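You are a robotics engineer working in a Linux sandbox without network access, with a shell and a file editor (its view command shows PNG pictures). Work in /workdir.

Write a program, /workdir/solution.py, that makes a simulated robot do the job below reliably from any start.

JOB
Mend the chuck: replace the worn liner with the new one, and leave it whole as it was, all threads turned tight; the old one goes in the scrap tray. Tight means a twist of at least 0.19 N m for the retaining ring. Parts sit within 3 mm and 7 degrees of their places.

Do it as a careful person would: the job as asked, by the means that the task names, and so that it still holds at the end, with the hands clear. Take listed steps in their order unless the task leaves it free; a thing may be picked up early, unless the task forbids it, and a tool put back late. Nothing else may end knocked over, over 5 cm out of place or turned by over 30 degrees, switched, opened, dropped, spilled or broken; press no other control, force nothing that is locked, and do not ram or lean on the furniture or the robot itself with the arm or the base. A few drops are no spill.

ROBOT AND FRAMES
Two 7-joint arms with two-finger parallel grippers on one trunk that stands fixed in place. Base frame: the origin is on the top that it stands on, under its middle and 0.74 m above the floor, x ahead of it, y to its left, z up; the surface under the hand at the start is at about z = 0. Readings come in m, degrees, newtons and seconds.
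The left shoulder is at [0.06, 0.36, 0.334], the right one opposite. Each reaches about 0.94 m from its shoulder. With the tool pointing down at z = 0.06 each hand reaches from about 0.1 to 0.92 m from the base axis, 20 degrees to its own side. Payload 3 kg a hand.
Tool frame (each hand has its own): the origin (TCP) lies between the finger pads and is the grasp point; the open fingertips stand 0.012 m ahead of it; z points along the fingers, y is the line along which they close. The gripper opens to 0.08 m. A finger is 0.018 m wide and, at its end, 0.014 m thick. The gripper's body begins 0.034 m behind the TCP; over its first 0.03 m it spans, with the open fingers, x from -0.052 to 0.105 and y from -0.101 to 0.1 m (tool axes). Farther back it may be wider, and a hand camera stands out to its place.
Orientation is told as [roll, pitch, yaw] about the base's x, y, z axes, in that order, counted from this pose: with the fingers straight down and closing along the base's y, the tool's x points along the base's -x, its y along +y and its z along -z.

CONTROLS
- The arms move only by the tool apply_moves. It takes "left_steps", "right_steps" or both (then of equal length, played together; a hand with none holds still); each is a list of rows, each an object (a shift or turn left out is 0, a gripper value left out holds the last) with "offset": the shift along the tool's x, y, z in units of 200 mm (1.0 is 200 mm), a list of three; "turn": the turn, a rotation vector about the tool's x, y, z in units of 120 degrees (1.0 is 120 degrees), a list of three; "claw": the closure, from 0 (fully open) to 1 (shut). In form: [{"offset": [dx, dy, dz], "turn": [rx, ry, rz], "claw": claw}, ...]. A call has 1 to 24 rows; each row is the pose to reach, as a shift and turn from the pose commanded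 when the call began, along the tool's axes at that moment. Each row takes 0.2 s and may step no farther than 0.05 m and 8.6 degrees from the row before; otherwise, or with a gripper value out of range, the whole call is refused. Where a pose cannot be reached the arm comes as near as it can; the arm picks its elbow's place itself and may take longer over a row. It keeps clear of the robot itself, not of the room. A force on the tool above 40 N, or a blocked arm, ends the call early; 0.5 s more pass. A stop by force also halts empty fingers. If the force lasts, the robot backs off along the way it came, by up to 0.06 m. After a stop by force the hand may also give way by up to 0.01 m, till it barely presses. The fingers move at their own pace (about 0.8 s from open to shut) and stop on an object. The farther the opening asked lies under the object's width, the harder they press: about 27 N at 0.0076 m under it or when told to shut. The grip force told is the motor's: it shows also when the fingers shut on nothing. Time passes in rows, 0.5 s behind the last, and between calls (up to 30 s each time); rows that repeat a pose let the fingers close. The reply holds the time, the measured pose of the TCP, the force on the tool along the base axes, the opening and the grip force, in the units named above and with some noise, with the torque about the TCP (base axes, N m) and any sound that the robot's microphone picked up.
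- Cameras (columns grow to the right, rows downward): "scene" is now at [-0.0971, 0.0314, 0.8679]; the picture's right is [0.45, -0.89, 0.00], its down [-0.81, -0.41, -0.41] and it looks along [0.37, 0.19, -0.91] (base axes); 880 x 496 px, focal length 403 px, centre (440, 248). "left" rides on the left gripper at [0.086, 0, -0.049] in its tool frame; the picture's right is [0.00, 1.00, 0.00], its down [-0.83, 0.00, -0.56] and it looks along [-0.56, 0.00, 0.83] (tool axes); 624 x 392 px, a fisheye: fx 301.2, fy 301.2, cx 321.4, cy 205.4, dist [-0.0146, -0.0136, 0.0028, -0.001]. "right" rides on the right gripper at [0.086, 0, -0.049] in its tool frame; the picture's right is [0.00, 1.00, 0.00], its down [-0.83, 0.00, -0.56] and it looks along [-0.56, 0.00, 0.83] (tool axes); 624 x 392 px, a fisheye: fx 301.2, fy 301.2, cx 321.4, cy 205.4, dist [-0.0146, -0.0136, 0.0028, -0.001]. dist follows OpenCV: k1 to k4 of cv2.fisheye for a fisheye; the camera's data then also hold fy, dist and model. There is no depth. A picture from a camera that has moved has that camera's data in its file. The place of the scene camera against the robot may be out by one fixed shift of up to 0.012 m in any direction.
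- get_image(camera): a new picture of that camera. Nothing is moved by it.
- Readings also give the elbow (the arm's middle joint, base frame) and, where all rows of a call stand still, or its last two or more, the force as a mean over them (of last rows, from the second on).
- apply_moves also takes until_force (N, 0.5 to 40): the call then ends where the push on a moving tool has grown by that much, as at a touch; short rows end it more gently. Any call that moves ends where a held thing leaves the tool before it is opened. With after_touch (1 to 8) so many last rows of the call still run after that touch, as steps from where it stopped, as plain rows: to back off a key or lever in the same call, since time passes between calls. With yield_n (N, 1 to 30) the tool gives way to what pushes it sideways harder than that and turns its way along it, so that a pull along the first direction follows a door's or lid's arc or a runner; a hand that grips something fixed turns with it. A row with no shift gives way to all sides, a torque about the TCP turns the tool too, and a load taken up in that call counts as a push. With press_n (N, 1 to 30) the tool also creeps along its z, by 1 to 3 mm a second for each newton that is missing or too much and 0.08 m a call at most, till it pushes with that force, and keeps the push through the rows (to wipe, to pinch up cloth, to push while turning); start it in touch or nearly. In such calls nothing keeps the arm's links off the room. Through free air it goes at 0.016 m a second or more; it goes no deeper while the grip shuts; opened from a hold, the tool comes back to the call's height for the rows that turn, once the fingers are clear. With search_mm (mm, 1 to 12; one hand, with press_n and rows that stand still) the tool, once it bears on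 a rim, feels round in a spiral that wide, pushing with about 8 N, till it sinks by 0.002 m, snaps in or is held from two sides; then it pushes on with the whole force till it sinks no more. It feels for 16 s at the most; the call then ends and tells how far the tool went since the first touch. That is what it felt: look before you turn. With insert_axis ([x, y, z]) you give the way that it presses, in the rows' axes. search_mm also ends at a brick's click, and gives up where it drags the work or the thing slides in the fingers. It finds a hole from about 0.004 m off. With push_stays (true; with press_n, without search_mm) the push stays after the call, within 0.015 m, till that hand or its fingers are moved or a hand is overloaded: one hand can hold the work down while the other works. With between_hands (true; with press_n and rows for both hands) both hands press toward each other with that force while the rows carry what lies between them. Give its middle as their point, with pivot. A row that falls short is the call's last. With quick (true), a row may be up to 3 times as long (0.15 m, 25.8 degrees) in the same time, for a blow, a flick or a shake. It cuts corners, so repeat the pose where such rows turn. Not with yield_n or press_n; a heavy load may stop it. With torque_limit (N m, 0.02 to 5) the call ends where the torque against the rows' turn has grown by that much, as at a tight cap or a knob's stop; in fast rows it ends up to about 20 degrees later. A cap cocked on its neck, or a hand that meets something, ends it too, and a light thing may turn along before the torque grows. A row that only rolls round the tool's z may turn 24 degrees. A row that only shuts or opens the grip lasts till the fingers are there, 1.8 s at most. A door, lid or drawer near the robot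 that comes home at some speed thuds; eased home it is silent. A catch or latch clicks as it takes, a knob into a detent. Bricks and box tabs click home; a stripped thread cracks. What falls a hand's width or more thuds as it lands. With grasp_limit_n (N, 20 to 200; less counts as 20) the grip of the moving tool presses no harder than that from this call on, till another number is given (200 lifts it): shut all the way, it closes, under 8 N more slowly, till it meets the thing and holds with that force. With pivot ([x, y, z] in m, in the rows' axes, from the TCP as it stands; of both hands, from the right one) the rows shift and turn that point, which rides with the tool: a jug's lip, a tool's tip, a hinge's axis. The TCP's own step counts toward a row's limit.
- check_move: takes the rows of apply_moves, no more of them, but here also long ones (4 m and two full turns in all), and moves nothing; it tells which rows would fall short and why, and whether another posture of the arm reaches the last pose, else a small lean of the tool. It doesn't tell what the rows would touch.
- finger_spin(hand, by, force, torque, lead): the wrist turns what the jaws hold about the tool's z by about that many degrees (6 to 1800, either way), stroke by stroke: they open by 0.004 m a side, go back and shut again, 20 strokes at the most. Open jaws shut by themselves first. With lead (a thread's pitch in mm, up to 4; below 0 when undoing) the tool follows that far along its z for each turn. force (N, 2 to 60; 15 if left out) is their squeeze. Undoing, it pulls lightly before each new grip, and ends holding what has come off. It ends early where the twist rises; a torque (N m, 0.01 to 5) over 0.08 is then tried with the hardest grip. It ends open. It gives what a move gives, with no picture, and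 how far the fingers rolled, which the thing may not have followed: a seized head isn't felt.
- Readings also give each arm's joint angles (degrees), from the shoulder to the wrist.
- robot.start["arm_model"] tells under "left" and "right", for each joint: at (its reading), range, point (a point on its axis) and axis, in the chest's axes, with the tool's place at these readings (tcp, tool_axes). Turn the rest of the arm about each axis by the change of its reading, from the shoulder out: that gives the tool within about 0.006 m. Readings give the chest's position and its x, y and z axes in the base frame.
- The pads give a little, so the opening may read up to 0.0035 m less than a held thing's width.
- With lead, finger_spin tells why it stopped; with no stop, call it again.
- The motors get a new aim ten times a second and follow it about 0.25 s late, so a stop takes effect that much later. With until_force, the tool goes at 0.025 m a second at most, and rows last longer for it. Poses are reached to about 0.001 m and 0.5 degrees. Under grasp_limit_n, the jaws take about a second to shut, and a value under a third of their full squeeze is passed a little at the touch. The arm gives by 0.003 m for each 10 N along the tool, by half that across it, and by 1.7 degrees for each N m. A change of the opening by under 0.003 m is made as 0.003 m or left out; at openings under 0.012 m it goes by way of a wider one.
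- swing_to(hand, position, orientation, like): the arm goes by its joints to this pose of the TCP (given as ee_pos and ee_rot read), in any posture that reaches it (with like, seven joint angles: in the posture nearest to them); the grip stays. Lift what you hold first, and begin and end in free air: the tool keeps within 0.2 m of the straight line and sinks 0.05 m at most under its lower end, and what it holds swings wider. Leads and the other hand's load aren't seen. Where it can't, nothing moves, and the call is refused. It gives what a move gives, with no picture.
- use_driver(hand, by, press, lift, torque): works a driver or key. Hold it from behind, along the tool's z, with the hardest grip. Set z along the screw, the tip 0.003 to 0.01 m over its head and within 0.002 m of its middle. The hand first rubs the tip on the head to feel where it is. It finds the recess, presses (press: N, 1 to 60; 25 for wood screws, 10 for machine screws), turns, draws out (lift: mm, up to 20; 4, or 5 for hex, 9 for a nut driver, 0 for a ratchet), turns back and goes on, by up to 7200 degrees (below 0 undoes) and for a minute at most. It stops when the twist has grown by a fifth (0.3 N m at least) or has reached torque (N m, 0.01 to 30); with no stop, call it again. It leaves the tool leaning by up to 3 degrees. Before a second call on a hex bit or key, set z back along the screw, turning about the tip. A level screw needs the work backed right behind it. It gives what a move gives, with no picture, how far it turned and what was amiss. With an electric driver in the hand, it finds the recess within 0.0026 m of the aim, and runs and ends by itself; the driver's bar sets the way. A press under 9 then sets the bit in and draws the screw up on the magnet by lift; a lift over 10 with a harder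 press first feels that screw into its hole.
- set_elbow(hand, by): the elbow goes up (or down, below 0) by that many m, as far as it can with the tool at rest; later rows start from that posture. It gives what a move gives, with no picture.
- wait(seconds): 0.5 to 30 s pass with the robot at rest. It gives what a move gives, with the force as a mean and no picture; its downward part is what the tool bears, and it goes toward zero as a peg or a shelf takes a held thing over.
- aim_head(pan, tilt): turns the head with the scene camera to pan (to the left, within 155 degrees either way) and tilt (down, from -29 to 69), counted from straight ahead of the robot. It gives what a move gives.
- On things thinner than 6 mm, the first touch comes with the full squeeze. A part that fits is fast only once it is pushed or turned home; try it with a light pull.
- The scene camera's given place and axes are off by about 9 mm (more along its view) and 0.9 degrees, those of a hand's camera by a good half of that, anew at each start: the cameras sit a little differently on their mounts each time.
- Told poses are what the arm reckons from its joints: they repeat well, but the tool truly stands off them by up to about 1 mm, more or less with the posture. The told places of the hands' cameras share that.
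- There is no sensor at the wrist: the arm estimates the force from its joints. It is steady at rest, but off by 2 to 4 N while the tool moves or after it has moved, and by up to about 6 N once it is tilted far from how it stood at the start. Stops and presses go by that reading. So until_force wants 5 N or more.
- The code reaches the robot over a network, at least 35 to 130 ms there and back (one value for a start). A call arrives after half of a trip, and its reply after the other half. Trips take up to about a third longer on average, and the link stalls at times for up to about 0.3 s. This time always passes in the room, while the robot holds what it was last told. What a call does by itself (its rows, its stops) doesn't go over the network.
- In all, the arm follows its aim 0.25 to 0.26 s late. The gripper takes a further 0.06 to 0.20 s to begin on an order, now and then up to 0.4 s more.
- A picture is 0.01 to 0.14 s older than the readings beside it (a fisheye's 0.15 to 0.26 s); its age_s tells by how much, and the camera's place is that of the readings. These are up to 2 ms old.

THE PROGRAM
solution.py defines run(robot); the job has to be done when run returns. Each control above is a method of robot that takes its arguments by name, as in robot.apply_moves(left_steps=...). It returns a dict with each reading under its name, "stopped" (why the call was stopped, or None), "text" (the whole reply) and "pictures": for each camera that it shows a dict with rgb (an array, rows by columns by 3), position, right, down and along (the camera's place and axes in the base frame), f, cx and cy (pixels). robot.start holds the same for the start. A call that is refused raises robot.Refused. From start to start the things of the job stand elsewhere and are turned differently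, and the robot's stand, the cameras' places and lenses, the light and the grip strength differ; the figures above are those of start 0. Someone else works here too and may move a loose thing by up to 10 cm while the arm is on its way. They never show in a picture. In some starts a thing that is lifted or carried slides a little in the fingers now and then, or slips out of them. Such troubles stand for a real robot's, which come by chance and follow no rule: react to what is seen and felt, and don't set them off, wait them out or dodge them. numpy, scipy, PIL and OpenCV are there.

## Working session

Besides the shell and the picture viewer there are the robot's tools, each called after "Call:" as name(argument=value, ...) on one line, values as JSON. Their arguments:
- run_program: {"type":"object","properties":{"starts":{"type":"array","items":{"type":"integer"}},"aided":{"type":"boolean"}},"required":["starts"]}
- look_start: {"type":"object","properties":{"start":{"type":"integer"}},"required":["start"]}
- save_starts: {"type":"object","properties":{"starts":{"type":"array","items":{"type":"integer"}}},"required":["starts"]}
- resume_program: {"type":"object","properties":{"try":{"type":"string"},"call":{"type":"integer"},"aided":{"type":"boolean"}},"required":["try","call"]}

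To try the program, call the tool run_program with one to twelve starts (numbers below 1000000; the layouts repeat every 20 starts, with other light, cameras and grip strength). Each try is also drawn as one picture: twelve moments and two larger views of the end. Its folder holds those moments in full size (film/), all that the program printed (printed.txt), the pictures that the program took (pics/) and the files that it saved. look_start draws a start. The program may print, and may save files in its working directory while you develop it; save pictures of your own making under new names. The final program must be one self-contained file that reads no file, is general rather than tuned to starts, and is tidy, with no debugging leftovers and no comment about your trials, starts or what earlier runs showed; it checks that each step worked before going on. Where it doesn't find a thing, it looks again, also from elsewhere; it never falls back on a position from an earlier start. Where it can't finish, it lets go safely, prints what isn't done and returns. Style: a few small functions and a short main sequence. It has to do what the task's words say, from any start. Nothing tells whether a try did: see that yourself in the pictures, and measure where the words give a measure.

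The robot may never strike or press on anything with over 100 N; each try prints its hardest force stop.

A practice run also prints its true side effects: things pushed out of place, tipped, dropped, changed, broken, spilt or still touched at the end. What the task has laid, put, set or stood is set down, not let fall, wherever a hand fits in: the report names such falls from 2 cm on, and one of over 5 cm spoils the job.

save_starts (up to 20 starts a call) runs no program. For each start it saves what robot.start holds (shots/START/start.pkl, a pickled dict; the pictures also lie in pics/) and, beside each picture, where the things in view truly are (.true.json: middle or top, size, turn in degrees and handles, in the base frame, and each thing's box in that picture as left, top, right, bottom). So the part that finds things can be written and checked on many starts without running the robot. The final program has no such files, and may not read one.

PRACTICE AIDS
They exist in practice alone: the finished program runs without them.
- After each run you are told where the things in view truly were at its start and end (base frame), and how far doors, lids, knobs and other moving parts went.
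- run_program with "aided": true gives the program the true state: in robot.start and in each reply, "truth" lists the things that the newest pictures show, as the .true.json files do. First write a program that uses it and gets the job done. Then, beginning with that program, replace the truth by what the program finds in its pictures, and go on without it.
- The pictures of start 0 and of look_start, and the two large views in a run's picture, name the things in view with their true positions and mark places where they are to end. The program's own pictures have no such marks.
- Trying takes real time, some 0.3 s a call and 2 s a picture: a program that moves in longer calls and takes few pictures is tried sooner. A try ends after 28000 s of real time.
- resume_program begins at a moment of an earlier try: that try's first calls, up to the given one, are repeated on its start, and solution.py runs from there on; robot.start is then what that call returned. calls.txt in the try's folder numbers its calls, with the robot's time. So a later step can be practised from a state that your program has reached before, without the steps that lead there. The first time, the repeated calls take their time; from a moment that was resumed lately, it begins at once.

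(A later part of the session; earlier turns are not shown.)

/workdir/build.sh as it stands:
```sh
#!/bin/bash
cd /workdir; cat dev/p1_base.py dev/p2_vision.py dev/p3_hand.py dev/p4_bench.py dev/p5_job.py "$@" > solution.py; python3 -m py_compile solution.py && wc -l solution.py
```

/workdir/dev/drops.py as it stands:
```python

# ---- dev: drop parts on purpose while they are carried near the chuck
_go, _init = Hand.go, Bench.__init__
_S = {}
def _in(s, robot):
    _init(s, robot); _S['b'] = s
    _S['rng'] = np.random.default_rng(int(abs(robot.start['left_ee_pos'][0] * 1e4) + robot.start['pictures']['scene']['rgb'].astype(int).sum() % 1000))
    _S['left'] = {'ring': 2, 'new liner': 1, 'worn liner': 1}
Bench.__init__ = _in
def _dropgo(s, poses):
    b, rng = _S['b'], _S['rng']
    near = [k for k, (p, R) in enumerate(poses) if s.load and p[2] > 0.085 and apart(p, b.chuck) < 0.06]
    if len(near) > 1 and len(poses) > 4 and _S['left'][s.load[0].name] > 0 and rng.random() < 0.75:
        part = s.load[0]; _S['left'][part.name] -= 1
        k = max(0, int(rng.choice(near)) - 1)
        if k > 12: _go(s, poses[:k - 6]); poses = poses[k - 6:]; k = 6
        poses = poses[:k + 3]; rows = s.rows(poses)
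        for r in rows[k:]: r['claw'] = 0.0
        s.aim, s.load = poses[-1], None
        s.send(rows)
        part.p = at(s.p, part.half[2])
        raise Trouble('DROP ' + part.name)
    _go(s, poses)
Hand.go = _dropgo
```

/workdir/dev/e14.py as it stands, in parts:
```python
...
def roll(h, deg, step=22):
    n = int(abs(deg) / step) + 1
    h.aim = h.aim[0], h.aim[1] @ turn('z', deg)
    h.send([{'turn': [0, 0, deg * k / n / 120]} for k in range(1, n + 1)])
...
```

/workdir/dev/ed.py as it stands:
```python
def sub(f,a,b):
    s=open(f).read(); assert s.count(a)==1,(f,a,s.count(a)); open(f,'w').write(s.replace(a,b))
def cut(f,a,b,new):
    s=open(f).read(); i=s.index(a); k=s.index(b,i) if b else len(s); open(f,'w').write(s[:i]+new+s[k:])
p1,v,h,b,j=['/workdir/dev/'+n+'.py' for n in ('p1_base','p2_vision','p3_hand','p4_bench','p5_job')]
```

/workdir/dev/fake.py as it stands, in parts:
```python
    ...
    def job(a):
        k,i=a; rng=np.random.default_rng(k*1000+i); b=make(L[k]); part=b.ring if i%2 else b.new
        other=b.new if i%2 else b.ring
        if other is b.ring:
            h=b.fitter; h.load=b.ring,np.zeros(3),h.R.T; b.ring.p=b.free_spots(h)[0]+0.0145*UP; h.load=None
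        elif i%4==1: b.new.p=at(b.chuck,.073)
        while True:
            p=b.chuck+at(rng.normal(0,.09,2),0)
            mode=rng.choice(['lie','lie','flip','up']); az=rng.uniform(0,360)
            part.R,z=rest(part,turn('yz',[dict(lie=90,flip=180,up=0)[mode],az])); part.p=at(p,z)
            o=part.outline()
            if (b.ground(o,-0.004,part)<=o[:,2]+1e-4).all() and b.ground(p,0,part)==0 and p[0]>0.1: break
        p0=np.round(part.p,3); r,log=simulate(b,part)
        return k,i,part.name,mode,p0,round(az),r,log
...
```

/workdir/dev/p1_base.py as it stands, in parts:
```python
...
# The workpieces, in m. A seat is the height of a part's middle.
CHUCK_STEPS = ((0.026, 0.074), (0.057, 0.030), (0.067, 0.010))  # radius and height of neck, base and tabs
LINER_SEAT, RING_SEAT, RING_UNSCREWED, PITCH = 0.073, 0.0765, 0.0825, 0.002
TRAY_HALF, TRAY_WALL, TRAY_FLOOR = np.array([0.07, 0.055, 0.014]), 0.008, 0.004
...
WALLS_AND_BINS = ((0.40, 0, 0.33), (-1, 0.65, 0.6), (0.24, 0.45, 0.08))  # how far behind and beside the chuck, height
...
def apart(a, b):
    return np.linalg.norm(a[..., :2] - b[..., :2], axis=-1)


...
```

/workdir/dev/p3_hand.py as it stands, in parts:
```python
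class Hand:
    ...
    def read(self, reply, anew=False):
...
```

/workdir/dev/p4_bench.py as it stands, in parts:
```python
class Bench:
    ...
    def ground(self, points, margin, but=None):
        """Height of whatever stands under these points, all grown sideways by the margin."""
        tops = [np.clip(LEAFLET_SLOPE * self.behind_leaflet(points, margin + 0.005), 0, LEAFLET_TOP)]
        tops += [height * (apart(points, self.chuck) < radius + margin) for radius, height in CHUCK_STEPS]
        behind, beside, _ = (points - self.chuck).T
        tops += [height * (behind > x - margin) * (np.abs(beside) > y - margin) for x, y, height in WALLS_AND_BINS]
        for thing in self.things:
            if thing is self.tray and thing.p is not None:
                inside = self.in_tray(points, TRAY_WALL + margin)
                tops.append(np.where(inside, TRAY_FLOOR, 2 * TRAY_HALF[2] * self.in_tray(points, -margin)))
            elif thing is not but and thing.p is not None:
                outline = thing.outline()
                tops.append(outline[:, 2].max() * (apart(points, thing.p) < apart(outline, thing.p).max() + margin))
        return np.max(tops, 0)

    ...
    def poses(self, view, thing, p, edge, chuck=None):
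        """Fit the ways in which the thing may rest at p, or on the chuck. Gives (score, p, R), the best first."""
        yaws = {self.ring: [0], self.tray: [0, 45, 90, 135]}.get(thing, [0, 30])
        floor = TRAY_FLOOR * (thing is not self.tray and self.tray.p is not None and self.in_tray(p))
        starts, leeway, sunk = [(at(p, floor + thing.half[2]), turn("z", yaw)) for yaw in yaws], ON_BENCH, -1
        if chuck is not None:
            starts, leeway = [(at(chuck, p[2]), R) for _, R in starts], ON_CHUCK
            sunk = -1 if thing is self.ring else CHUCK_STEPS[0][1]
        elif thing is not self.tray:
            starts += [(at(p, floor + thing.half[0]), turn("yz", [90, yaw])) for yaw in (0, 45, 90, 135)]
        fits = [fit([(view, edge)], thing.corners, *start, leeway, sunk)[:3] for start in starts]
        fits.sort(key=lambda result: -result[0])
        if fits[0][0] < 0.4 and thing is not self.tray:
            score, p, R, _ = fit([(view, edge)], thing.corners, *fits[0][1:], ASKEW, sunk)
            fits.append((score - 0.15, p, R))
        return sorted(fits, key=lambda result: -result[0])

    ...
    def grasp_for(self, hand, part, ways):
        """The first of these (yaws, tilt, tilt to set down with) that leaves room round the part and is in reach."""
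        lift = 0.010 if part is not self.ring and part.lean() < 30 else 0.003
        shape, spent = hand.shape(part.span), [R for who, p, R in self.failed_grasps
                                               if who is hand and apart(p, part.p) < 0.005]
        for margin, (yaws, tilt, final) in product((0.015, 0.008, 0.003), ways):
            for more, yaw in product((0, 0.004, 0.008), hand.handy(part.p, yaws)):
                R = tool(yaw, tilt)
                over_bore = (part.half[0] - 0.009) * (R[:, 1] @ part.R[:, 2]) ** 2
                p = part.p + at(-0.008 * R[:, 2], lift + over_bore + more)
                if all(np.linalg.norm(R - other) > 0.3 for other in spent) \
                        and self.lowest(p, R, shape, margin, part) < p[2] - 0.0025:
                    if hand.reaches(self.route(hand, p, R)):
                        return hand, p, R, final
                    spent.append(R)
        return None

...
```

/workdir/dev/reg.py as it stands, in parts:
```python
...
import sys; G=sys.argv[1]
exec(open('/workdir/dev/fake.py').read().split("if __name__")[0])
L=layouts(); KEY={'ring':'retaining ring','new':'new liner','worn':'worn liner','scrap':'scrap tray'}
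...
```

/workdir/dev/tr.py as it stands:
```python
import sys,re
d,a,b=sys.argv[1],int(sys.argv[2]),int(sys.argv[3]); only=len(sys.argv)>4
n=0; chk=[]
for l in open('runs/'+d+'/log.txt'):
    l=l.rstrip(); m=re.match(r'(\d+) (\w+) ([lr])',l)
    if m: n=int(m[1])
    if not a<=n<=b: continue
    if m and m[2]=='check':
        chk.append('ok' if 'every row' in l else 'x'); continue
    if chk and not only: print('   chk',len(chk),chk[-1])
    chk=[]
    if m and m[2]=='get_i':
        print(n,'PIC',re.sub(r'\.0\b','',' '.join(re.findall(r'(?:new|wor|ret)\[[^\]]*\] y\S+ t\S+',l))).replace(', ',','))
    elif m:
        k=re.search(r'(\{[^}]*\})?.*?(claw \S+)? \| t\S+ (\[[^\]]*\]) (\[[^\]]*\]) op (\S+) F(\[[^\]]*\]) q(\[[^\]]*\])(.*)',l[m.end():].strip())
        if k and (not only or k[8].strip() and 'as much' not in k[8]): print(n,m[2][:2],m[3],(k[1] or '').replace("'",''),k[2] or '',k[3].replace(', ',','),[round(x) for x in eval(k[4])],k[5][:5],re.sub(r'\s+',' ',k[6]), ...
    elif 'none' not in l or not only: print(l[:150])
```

View /tmp/a.png

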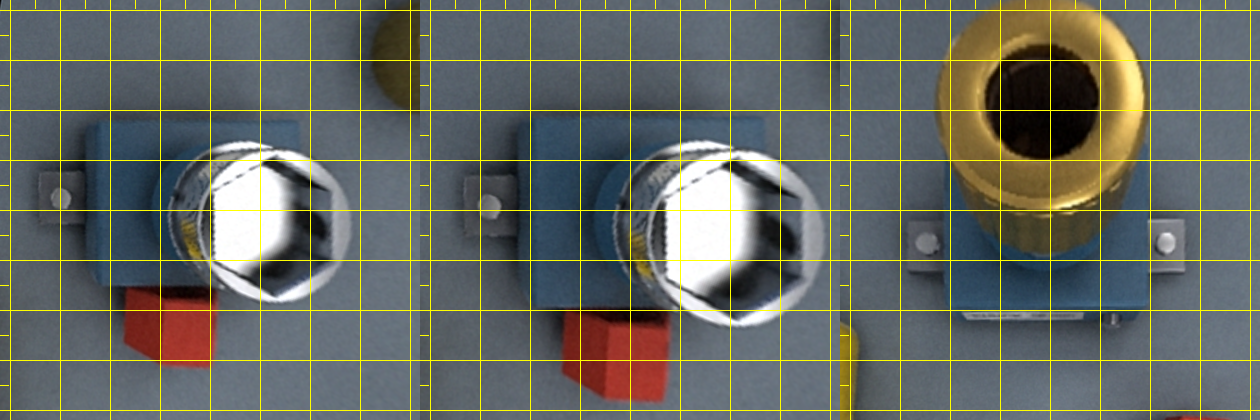

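```bash
cd /workdir; python3 - <<'E'
exec(open('/workdir/dev/ed.py').read())
sub(p1,'''CHUCK_STEPS = ((0.026, 0.074), (0.057, 0.030), (0.067, 0.010))  # radius and height of neck, base and tabs
''','''NECK_RADIUS, NECK_TOP = 0.026, 0.074
BASE_AND_TABS = ((0.037, 0.045, 0.030), (0.013, 0.067, 0.010))  # half depth, half width, height
''')
sub(b,'''        tops += [height * (apart(points, self.chuck) < radius + margin) for radius, height in CHUCK_STEPS]
        behind, beside, _ = (points - self.chuck).T
        tops += [height * (behind > x - margin) * (np.abs(beside) > y - margin) for x, y, height in WALLS_AND_BINS]
''','''        tops.append(NECK_TOP * (apart(points, self.chuck) < NECK_RADIUS + margin))
        behind, beside = (points - self.chuck).T[0], np.abs(points - self.chuck).T[1]
        tops += [height * (np.abs(behind) < x + margin) * (beside < y + margin) for x, y, height in BASE_AND_TABS]
        tops += [height * (behind > x - margin) * (beside > y - margin) for x, y, height in WALLS_AND_BINS]
''')
s=open(b).read().replace('CHUCK_STEPS[0][1]','NECK_TOP'); open(b,'w').write(s)
sub('/workdir/dev/fake.py','rng.normal(0,.09,2)','rng.normal(0,.09 if i%3 else .04,2)')
sub('/workdir/dev/fake.py',"(b.ground(o,-0.004,part)<=o[:,2]+1e-4).all()","(b.ground(np.vstack([o,(o+np.roll(o,3,0))/2,(o+part.p)/2]),-0.003,part)<=0).all()")
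E
grep -n CHUCK_STEPS dev/p*.py; time python3 dev/fake.py 48 | cut -c1-200
```

```text
2 30 new liner up [ 0.294 -0.034  0.013] 310 neither hand []
4 15 ring up [ 0.351 -0.034  0.014] 177 neither hand []
1 1 ring flip [ 0.264 -0.052  0.014] 309 7 ['l -120/20->20 [ 0.34 -0.26] lean90', 'l -120/20->20 [ 0.25 -0.26] lean90', 'l -120/-28->47 [ 0.25 -0.19] lean0']
17 1 ring flip [0.265 0.088 0.014] 329 6 ['r 160/40->40 [0.16 0.11] lean90', 'r 90/-14->57 [0.46 0.26] lean0', 'l -80/-16->-16 [ 0.32 -0.14] lean0']
17 9 ring up [0.301 0.053 0.014] 56 neither hand []
17 39 ring lie [0.282 0.121 0.028] 300 7 ['r 110/0->57 [0.41 0.26] lean0', 'r 110/40->40 [0.39 0.26] lean0', 'r -40/-32->-32 [ 0.3  -0.14] lean0']
7 5 ring flip [ 0.3   -0.107  0.014] 231 neither hand []
16 47 ring flip [0.415 0.007 0.014] 185 neither hand []
9 3 ring up [ 0.392 -0.121  0.014] 174 neither hand []
20
('new liner', np.str_('lie')) {1: 96, 2: 122, 3: 2, 4: 3}
('ring', np.str_('lie')) {1: 113, 2: 131, 3: 2, 7: 1}
('new liner', np.str_('flip')) {0: 111, 1: 13}
('new liner', np.str_('up')) {0: 116, 1: 16, 'neither hand': 1}
('ring', np.str_('up')) {0: 105, 'neither hand': 3, 1: 14}
('ring', np.str_('flip')) {2: 83, 3: 23, 7: 1, 5: 1, 6: 1, 'neither hand': 2}
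real	0m59.552s
user	1m50.798s
sys	0m0.162s
```

```bash
cd /workdir; sed -i 's/product((0.015, 0.008, 0.003), ways)/product((0.015, 0.008, 0.003, 0.0), ways)/' dev/p4_bench.py; python3 dev/fake.py 48 | cut -c1-100 | grep neither; ./build.sh dev/logger.py dev/drops.py
```

```text
4 15 ring up [ 0.351 -0.034  0.014] 177 neither hand []
16 47 ring flip [0.415 0.007 0.014] 185 neither hand []
('ring', np.str_('up')) {0: 108, 'neither hand': 1, 1: 13}
('ring', np.str_('flip')) {2: 85, 3: 24, 7: 1, 'neither hand': 1}
909 solution.py
```

Call:
run_program(starts=[123,142,144,146,148,151,155,156], aided=true)

```text
start 123: the program ran to its end; ended at 338 s after 208 calls; force stops 0; side effects: none; picture: runs/036_start123/film.png
truly, at the start (base frame, m): new liner middle [0.184, -0.154, 0.013], turned -124.0 degrees; retaining ring middle [0.28, -0.09, 0.077], turned -90.0 degrees; worn liner middle [0.28, -0.09, 0.073], turned -90.0 degrees; scrap tray top [0.194, 0.07, 0.004], turned -95.0 degrees; leaflet middle [0.571, -0.133, 0.133], turned -85.0 degrees; serviced bin middle [0.582, -0.63, 0.038], turned -92.0 degrees
truly, at the end (base frame, m): new liner middle [0.213, -0.182, 0.017], turned -36.0 degrees; retaining ring middle [0.388, -0.187, 0.015], turned -35.0 degrees; worn liner middle [0.202, 0.068, 0.017], turned -60.0 degrees; scrap tray top [0.194, 0.07, 0.004], turned -95.0 degrees; scrap tray middle [0.194, 0.07, 0.014], turned -95.0 degrees; leaflet middle [0.571, -0.133, 0.133], turned -85.0 degrees
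take_ring_off: DROP ring @79
scrap_worn_liner: DROP worn liner @136
fit_new_liner: DROP new liner @184
fit_new_liner: the right hand was held up: out of reach @198
fit_new_liner: the right hand was held up: out of reach @200
fit_new_liner: the right hand was held up: out of reach @202
fit_new_liner: the right hand was held up: out of reach @204
fit_new_liner: the right hand was held up: out of reach @206
park: the right hand was held up: out of reach @208
not done: fit_new_liner, screw_ring_on @208

start 142: the program ran to its end; ended at 512 s after 317 calls; force stops 0; side effects: none; picture: runs/036_start142/film.png
truly, at the start (base frame, m): new liner middle [0.21, -0.113, 0.013], turned -5.0 degrees; retaining ring middle [0.33, -0.09, 0.077], turned -90.0 degrees; worn liner middle [0.33, -0.09, 0.073], turned -90.0 degrees; scrap tray top [0.31, 0.068, 0.004], turned -114.0 degrees; leaflet middle [0.584, 0.034, 0.133], turned -76.0 degrees; scrap tray middle [0.31, 0.068, 0.014], turned -114.0 degrees
truly, at the end (base frame, m): new liner middle [0.21, -0.113, 0.013], turned -5.0 degrees; retaining ring middle [0.352, -0.213, 0.015], turned 68.0 degrees; worn liner middle [0.164, 0.057, 0.013], turned -180.0 degrees; scrap tray top [0.102, 0.122, 0.004], turned -60.0 degrees
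take_ring_off: DROP ring @86
take_ring_off: DROP ring @112
scrap_worn_liner: DROP worn liner @135
scrap_worn_liner: the scrap tray is nowhere to be seen @201
scrap_worn_liner: the fingers met something on their way to the worn liner @220
scrap_worn_liner: the fingers met something on their way to the worn liner @231
scrap_worn_liner: the scrap tray is nowhere to be seen @294
scrap_worn_liner: the fingers met something on their way to the worn liner @313
not done: scrap_worn_liner, fit_new_liner, screw_ring_on @317

start 144: the program ran to its end; ended at 28 s after 27 calls; force stops 6, the hardest at 52 N; side effects: none; picture: runs/036_start144/film.png
truly, at the start (base frame, m): new liner middle [0.365, -0.089, 0.013], turned 85.0 degrees; retaining ring middle [0.28, -0.04, 0.077], turned -90.0 degrees; worn liner middle [0.28, -0.04, 0.073], turned -90.0 degrees; scrap tray top [0.185, 0.154, 0.004], turned -77.0 degrees; leaflet middle [0.551, 0.02, 0.133], turned -93.0 degrees; waiting bin middle [0.59, 0.51, 0.038], turned -87.0 degrees; serviced bin middle [0.582, -0.58, 0.038], turned -92.0 degrees
truly, at the end (base frame, m): new liner middle [0.365, -0.089, 0.013], turned 85.0 degrees; retaining ring middle [0.28, -0.04, 0.077], turned -90.0 degrees; worn liner middle [0.28, -0.04, 0.073], turned -90.0 degrees; scrap tray top [0.185, 0.154, 0.004], turned -77.0 degrees
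survey_bench: the left hand was held up: stopped in row 4 (left hand): the force on the tool passed its limit at 40 N (the readings are from after the stop); the commande @9
survey_bench: the left hand was held up: stopped in row 3 (left hand): the force on the tool passed its limit at 43 N (the readings are from after the stop); the commande @12
survey_bench: the left hand was held up: stopped in row 4 (left hand): the force on the tool passed its limit at 40 N (the readings are from after the stop); the commande @15
survey_bench: the left hand was held up: stopped in row 3 (left hand): the force on the tool passed its limit at 43 N (the readings are from after the stop); the commande @18
survey_bench: the left hand was held up: stopped in row 3 (left hand): the force on the tool passed its limit at 43 N (the readings are from after the stop); the commande @21
survey_bench: the left hand was held up: stopped in row 3 (left hand): the force on the tool passed its limit at 52 N (the readings are from after the stop); the commande @24
not done: survey_bench, take_ring_off, scrap_worn_liner, fit_new_liner, screw_ring_on @27

start 146: the program ran to its end; ended at 587 s after 310 calls; force stops 1, the hardest at 40 N; side effects: none; picture: runs/036_start146/film.png
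truly, at the start (base frame, m): new liner middle [0.434, -0.053, 0.013], turned 116.0 degrees; retaining ring middle [0.33, -0.09, 0.077], turned -90.0 degrees; worn liner middle [0.33, -0.09, 0.073], turned -90.0 degrees; scrap tray top [0.238, 0.082, 0.004], turned -52.0 degrees; leaflet middle [0.627, -0.071, 0.133], turned -85.0 degrees; serviced bin middle [0.632, -0.63, 0.038], turned -92.0 degrees
truly, at the end (base frame, m): new liner middle [0.33, -0.09, 0.073], turned -150.0 degrees; retaining ring middle [0.33, -0.09, 0.077], turned 134.0 degrees; worn liner middle [0.237, 0.079, 0.017], turned -91.0 degrees; scrap tray top [0.238, 0.082, 0.004], turned -52.0 degrees
take_ring_off: DROP ring @86
scrap_worn_liner: DROP worn liner @113
fit_new_liner: DROP new liner @160
screw_ring_on: DROP ring @232
the chuck is mended @310

start 148: the program ran to its end; ended at 451 s after 226 calls; force stops 0; side effects: none; picture: runs/036_start148/film.png
truly, at the start (base frame, m): new liner middle [0.285, -0.236, 0.013], turned 76.0 degrees; retaining ring middle [0.33, -0.09, 0.077], turned -90.0 degrees; worn liner middle [0.33, -0.09, 0.073], turned -90.0 degrees; scrap tray top [0.222, 0.076, 0.004], turned -70.0 degrees; leaflet middle [0.584, -0.108, 0.133], turned -105.0 degrees
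truly, at the end (base frame, m): new liner middle [0.33, -0.09, 0.073], turned 150.0 degrees; retaining ring middle [0.33, -0.09, 0.077], turned -28.0 degrees; worn liner middle [0.238, 0.076, 0.017], turned 22.0 degrees; scrap tray top [0.222, 0.076, 0.004], turned -70.0 degrees
scrap_worn_liner: DROP worn liner @117
fit_new_liner: DROP new liner @164
the chuck is mended @226

start 151: the program ran to its end; ended at 561 s after 318 calls; force stops 0; side effects: none; picture: runs/036_start151/film.png
truly, at the start (base frame, m): new liner middle [0.312, -0.107, 0.013], turned 104.0 degrees; retaining ring middle [0.33, 0.01, 0.077], turned -90.0 degrees; worn liner middle [0.33, 0.01, 0.073], turned -90.0 degrees; scrap tray top [0.256, 0.267, 0.004], turned -124.0 degrees; leaflet middle [0.556, -0.019, 0.133], turned -86.0 degrees; scrap tray middle [0.256, 0.267, 0.014], turned -124.0 degrees; waiting bin middle [0.64, 0.56, 0.038], turned -87.0 degrees
truly, at the end (base frame, m): new liner middle [0.312, -0.107, 0.013], turned 104.0 degrees; retaining ring middle [0.407, 0.72, 0.028], turned 78.0 degrees; worn liner middle [0.33, 0.01, 0.073], turned -89.0 degrees; scrap tray top [0.256, 0.267, 0.004], turned -124.0 degrees
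take_ring_off: DROP ring @79
take_ring_off: DROP ring @94
take_ring_off: the ring is nowhere to be seen @149
take_ring_off: the ring is nowhere to be seen @204
take_ring_off: the ring is nowhere to be seen @259
take_ring_off: the ring is nowhere to be seen @314
not done: take_ring_off, scrap_worn_liner, fit_new_liner, screw_ring_on @318

start 155: the program ran to its end; ended at 656 s after 382 calls; force stops 0; side effects: none; picture: runs/036_start155/film.png
truly, at the start (base frame, m): new liner middle [0.222, -0.048, 0.013], turned -31.0 degrees; retaining ring middle [0.33, -0.09, 0.077], turned -90.0 degrees; worn liner middle [0.33, -0.09, 0.073], turned -90.0 degrees; scrap tray top [0.255, 0.159, 0.004], turned -73.0 degrees; leaflet middle [0.59, 0.003, 0.133], turned -98.0 degrees; waiting bin middle [0.64, 0.46, 0.038], turned -87.0 degrees
truly, at the end (base frame, m): new liner middle [0.33, -0.09, 0.073], turned -29.0 degrees; retaining ring middle [0.33, -0.09, 0.077], turned 8.0 degrees; worn liner middle [0.257, 0.16, 0.017], turned 90.0 degrees; scrap tray top [0.255, 0.16, 0.004], turned -73.0 degrees
take_ring_off: DROP ring @86
take_ring_off: DROP ring @106
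scrap_worn_liner: DROP worn liner @133
fit_new_liner: DROP new liner @189
the chuck is mended @382

start 156: the program ran to its end; ended at 442 s after 233 calls; force stops 0; side effects: none; picture: runs/036_start156/film.png
truly, at the start (base frame, m): new liner middle [0.39, 0.084, 0.013], turned 18.0 degrees; retaining ring middle [0.33, 0.01, 0.077], turned -90.0 degrees; worn liner middle [0.33, 0.01, 0.073], turned -90.0 degrees; scrap tray top [0.277, 0.239, 0.004], turned -123.0 degrees; leaflet middle [0.552, -0.006, 0.133], turned -97.0 degrees; waiting bin middle [0.64, 0.56, 0.038], turned -87.0 degrees; scrap tray middle [0.277, 0.239, 0.014], turned -123.0 degrees
truly, at the end (base frame, m): new liner middle [0.33, 0.01, 0.073], turned -30.0 degrees; retaining ring middle [0.33, 0.01, 0.077], turned 143.0 degrees; worn liner middle [0.279, 0.244, 0.021], turned 59.0 degrees; scrap tray top [0.277, 0.24, 0.004], turned -123.0 degrees
take_ring_off: DROP ring @79
scrap_worn_liner: DROP worn liner @126
screw_ring_on: DROP ring @193
the chuck is mended @233
```

```bash
cd /workdir; python3 dev/tr.py 036_start144 1 16 | cut -c1-190; cp runs/036_start144/pics/*scene.png /tmp/ 2>/dev/null; ls runs/036_start144/pics | head
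```

```text
1 ap l   [0.6049,0.2429,0.5005] [0, 0, 0] 0.080 [ 0 0 -1] [ 8 0 4 94 0 86 12] 
3 ap r   [0.5879,-0.2661,0.4997] [0, 0, 0] 0.080 [-1 1 1] [ 5 -4 4 99 0 85 10] 
5 ai r {pan: 0, tilt: 66}  [0.4798,-0.3603,0.5201] [0, 0, 0] 0.080 [0 0 0] [ 2 -24 -1 116 -1 88 0] 
6 PIC new[0.365,-0.089,0.013] y85 t0 ret[0.28,-0.04,0.077] y-90 t0 wor[0.28,-0.04,0.073] y-90 t0
   chk 1 ok
9 ap l   [0.5724,0.0841,0.2779] [0, 0, -73] 0.080 [ 1 -1 2] [ 26 9 2 115 0 56 -45]  STOP 4 (left hand): F passed its limit at 40 N (the readings are from after the stop)
## survey_bench: the left hand was held up: stopped in row 4 (left hand): the force on the tool passed its limit at 40 N (the readings are from after 
10 ap l  claw 0.03 [0.5724,0.0842,0.278] [0, 0, -73] 0.080 [ 1 -1 1] [ 26 9 2 115 0 56 -45] 
   chk 1 ok
12 ap l   [0.5766,0.0841,0.275] [2, 0, -73] 0.080 [ 0 0 -3] [ 26 9 2 116 -2 53 -43]  STOP 3 (left hand): F passed its limit at 43 N (the readings are from after the stop)
## survey_bench: the left hand was held up: stopped in row 3 (left hand): the force on the tool passed its limit at 43 N (the readings are from after 
13 ap l  claw 0.03 [0.5764,0.0837,0.276] [2, 0, -73] 0.080 [ 0 0 -2] [ 26 9 2 116 -2 53 -43] 
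   chk 1 ok
15 ap l   [0.5759,0.0836,0.2303] [2, 0, -73] 0.080 [2 0 0] [ 26 12 2 119 -2 47 -43]  STOP 4 (left hand): F passed its limit at 40 N (the readings are from after the stop)
## survey_bench: the left hand was held up: stopped in row 4 (left hand): the force on the tool passed its limit at 40 N (the readings are from after 
16 ap l  claw 0.03 [0.5758,0.0836,0.2303] [2, 0, -73] 0.080 [1 0 0] [ 26 12 2 119 -2 47 -43] 
000_left.json
000_left.png
000_right.json
000_right.png
000_scene.json
000_scene.png
007_scene.json
007_scene.png
```

View /workdir/runs/036_start144/film.png

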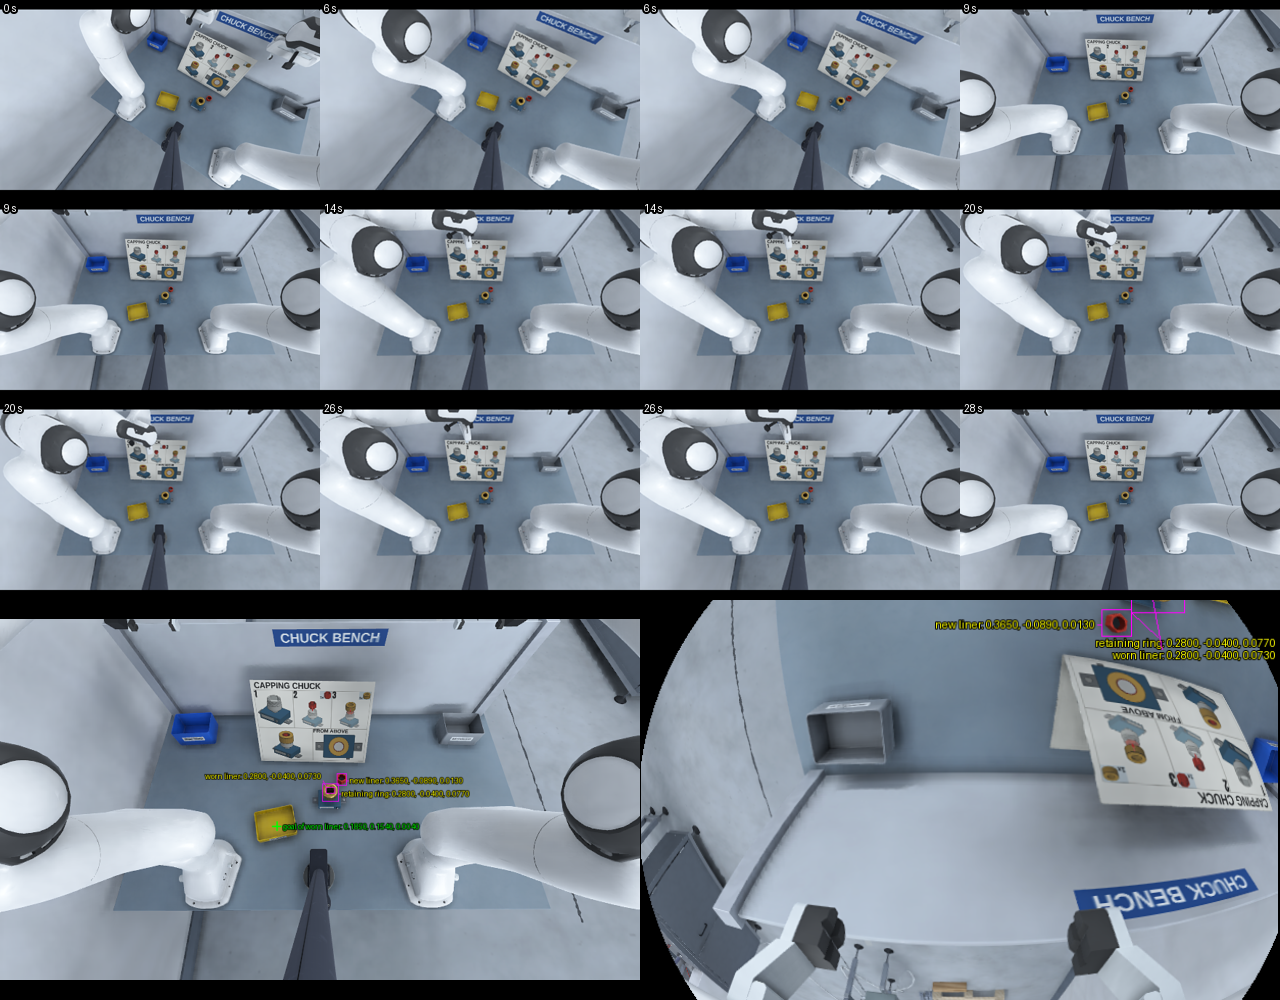

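```bash
cd /workdir; cat dev/p1_base.py dev/p2_vision.py
```

```text
"""Mend the capping chuck: ring off, worn liner to the scrap tray, new liner in, ring on and tight."""
from itertools import product

import cv2
import numpy as np
from scipy.ndimage import maximum, maximum_filter1d
from scipy.optimize import least_squares
from scipy.spatial import ConvexHull
from scipy.spatial.transform import Rotation

UP = np.array([0.0, 0.0, 1.0])
DOWN = np.diag([-1.0, 1.0, -1.0])

# The workpieces, in m. A seat is the height of a part's middle.
NECK_RADIUS, NECK_TOP = 0.026, 0.074
BASE_AND_TABS = ((0.037, 0.045, 0.030), (0.013, 0.067, 0.010))  # half depth, half width, height
LINER_SEAT, RING_SEAT, RING_UNSCREWED, PITCH = 0.073, 0.0765, 0.0825, 0.002
TRAY_HALF, TRAY_WALL, TRAY_FLOOR = np.array([0.07, 0.055, 0.014]), 0.008, 0.004
LEAFLET_HALF, LEAFLET_TOP, LEAFLET_SLOPE = 0.21, 0.27, 2.0
WALLS_AND_BINS = ((0.40, 0, 0.33), (-1, 0.65, 0.6), (0.24, 0.45, 0.08))  # how far behind and beside the chuck, height
TWIST = 0.32  # N m, well over the 0.19 asked for

# How far a fitted pose may stray from its first guess: x, y, z in m, then turns about them in radians.
ON_BENCH = [0.02, 0.02, 1e-6, 1e-6, 1e-6, 1]
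ON_CHUCK = [0.001, 0.001, 0.01, 1e-6, 1e-6, 1]
ASKEW = [0.02, 0.02, 0.01, 0.5, 0.5, 1]


class Trouble(Exception):
    """A step did not work out."""


def turn(axes, degrees):
    return Rotation.from_euler(axes, degrees, degrees=True).as_matrix()


def tool(yaw, tilt=0.0):
    """The tool's axes: pointing down, then leant about the line along which the fingers close."""
    return turn("z", yaw) @ DOWN @ turn("y", tilt)


def yaw_of(R):
    return np.degrees(np.arctan2(-R[0, 1], R[1, 1]))


def wrap(degrees):
    return (degrees + 180) % 360 - 180


def at(point, z):
    return np.array([point[0], point[1], z])


def apart(a, b):
    return np.linalg.norm(a[..., :2] - b[..., :2], axis=-1)


def block(*spans, step=0.008):
    """Points that fill a box."""
    ticks = [np.linspace(low, high, int((high - low) / step) + 2) for low, high in spans]
    return np.stack(np.meshgrid(*ticks), -1).reshape(-1, len(spans))


def prism(sides, *rims):
    angles = (np.arange(sides) + 0.5) * 2 * np.pi / sides
    return np.array([[r * np.cos(a), r * np.sin(a), z] for r, z in rims for a in angles])


class Thing:
    """A loose thing: its colour, the corners of its outline and where it was last seen."""

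    def __init__(self, name, colour, corners):
        self.name, self.colour, self.corners = name, colour, corners
        self.half = corners.max(0)
        self.span = 2 * self.half[1] + 0.02
        self.radius = np.sqrt(ConvexHull(corners).area / (4 * np.pi))
        self.p, self.R = None, np.eye(3)

    def outline(self):
        return self.p + self.corners @ self.R.T

    def lean(self):
        return np.degrees(np.arccos(np.clip(self.R[2, 2], -1, 1)))


class View:
    """A picture, as rays and as colours measured against the bench mat."""

    def __init__(self, picture, mount=np.zeros(6)):
        self.picture = picture
        self.position, self.axes = self.pose(mount)
        v, u = np.indices(picture["rgb"].shape[:2])
        self.rays = self.flatten(np.dstack([u, v]))
        logs = np.log(cv2.GaussianBlur(picture["rgb"].astype(np.float32), (0, 0), 0.8) + 6)
        self.table = self.hit(self.rays, np.zeros(3))
        mat = (np.abs(self.table[..., :2] - [0.24, 0]) < [0.16, 0.35]).all(-1)
        mat &= (logs.sum(-1) > 9) & (logs[..., 0] - logs[..., 2] < 0.5)
        red, self.light, blue = np.moveaxis(logs - np.median(logs[mat] if mat.any() else logs[v > 0], 0), -1, 0)
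        a, b = red - self.light, self.light - blue
        yellow = (b > 0.75) & (b > 3.6 * a)
        fringe = cv2.dilate(cv2.erode(yellow.astype(np.uint8), np.ones((3, 3))), np.ones((9, 9))) > 0
        self.colours = {
            "red": (a > 0.5) & (b < 0.45 * a),
            "brown": (a > 0.17) & (a < 0.75) & (b > 0.45 * a) & (b < 1.35 * a) & (self.light < 0),
            "gold": (b > 0.2) & (b > 1.4 * a) & ~fringe,
            "yellow": yellow,
            "cream": (a + b > 0.11) & (b < 0.3) & (self.light > 0.08),
        }

    def pose(self, mount):
        """Place and axes of the camera, corrected by a shift and a turn on its mount."""
        axes = np.array([self.picture[name] for name in ("right", "down", "along")])
        return self.picture["position"] + mount[:3] @ axes, Rotation.from_rotvec(mount[3:]).as_matrix() @ axes

    def flatten(self, pixels):
        """Where the pixels' rays cross the plane one unit ahead of the camera."""
        lens = self.picture
        xy = (pixels - [lens["cx"], lens["cy"]]) / [lens["f"], lens.get("fy", lens["f"])]
        if "dist" not in lens:
            return xy
        angles = np.linspace(0, 1.35, 300)
        bent = angles * np.polyval([*lens["dist"][::-1], 1], angles ** 2)
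        r = np.linalg.norm(xy, axis=-1, keepdims=True) + 1e-9
        return xy / r * np.tan(np.interp(r, bent, angles))

    def hit(self, rays, point, normal=UP):
        ways = rays @ self.axes[:2] + self.axes[2]
        reach = (point - self.position) @ normal / (ways @ normal + 1e-12)
        return self.position + ways * np.where(reach > 0, reach, 99)[..., None]

    def blobs(self, colour):
        mask = self.colours[colour].astype(np.uint8)
        cores = cv2.morphologyEx(mask, cv2.MORPH_OPEN, np.ones((3, 3)))
        mask &= cv2.dilate(cores, np.ones((3, 3)))
        mask = cv2.morphologyEx(mask, cv2.MORPH_CLOSE, np.ones((5, 5)))
        contours = cv2.findContours(mask, cv2.RETR_EXTERNAL, cv2.CHAIN_APPROX_NONE)[0]
        return [c[:, 0] for c in contours if cv2.contourArea(c) > 12]

    def spot(self, thing, z, least=0.65, most=1.45):
        """Place and edge of every blob that has the thing's colour and, at height z, about its size."""
        found = []
        for blob in self.blobs(thing.colour):
            hull = cv2.moments(cv2.convexHull(self.flatten(blob).astype(np.float32)))
            middle = np.array([hull["m10"], hull["m01"]]) / hull["m00"]
            p = self.hit(middle, z * UP)
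            radius = np.sqrt(hull["m00"] / np.pi) * (1 + middle @ middle) ** -0.75 * np.linalg.norm(p - self.position)
            if least < radius / thing.radius < most:
                found.append((p, self.flatten(blob[::len(blob) // 150 + 1])))
        return found

    def silhouette(self, points, mount=None):
        position, axes = (self.position, self.axes) if mount is None else self.pose(mount)
        local = (points - position) @ axes.T
        return ConvexHull(local[:, :2] / np.maximum(local[:, 2:], 0.005))

    def misses(self, edge, points, mount=None):
        """By how many pixels each point of an edge lies outside the silhouette of these points."""
        sides = self.silhouette(points, mount).equations
        outside = (edge @ sides[:, :2].T + sides[:, 2]).max(1) * self.picture["f"]
        return outside / (1 + (edge ** 2).sum(1)) ** 0.75 + 0.5


def fit(sightings, corners, p, R, leeway, sunk=-1.0, calibrate=False):
    """The pose near (p, R) whose silhouette above sunk best follows the edges: (score, p, R, camera's mount)."""
    spread = np.r_[leeway, 0.006, 0.006, 0.015, [0.01] * 3][:12 if calibrate else 6]

    def pose(x):
        return p + x[:3], Rotation.from_rotvec(x[3:6]).as_matrix() @ R

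    def misses(x):
        middle, axes = pose(x)
        points = np.maximum(middle + corners @ axes.T, [-np.inf, -np.inf, sunk])
        return np.concatenate([view.misses(edge, points, x[6:] if calibrate else None) for view, edge in sightings])

    def residuals(u, scale):
        miss = misses(u * spread) / scale
        return np.r_[np.sign(miss) * np.sqrt(np.log1p(miss ** 2)), 2 * u]

    u = np.zeros(len(spread))
    for scale in (8.0, 1.5):
        u = least_squares(residuals, u, args=(scale,), max_nfev=25).x
    return np.mean(np.exp(-(misses(u * spread) / 1.5) ** 2)), *pose(u * spread), (u * spread)[6:]


def flange_side(view, p, R):
    """1 if the ring's narrow bore is at the end that its z points to, -1 if at the other, 0 if no end shows."""
    near = np.sign((view.position - p) @ R[:, 2])
    face = p + near * 0.0145 * R[:, 2]
    if near * (view.position - face) @ R[:, 2] < 0.33 * np.linalg.norm(view.position - face):
        return 0
    x, y, _ = np.moveaxis((view.hit(view.rays, face, R[:, 2]) - face) @ R, -1, 0)
    r, sector = np.hypot(x, y), (np.arctan2(y, x) * 8 / np.pi % 16).astype(int) + 1
    edges = np.hypot(*np.gradient(view.light))
    narrow, wide = (np.median(maximum(edges, sector * (np.abs(r - bore) < 0.0015), np.arange(1, 17)))
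                    for bore in (0.0145, 0.0225))
    return near * (narrow > 2 * wide) - near * (wide > 1.5 * narrow)


def find_leaflet(view):
    """Middle and axes of the leaflet's foot edge; x points behind it."""
    ahead = (np.abs(view.table[..., :2] - [0.6, 0]) < [0.35, 0.6]).all(-1)
    card = cv2.morphologyEx((view.colours["cream"] & ahead).astype(np.uint8), cv2.MORPH_OPEN, np.ones((3, 3)))
    count, labels, sizes, _ = cv2.connectedComponentsWithStats(cv2.dilate(card, np.ones((5, 5))))
    if count < 2:
        raise Trouble("the leaflet is not in sight")
    points = view.table[(labels == 1 + np.argmax(sizes[1:, cv2.CC_STAT_AREA])) & (card > 0)]
    depth = lambda R: np.mean(points @ R[:, 0]) - np.percentile(points @ R[:, 0], 0.2)
    R = min((turn("z", yaw) for yaw in np.arange(-40, 40, 0.5)), key=depth)
    behind, along = (points @ R).T[:2]
    foot = np.percentile(behind, 0.2)
    return R @ [foot, np.mean(np.percentile(along[behind < foot + 0.04], [1, 99])), 0], R
```

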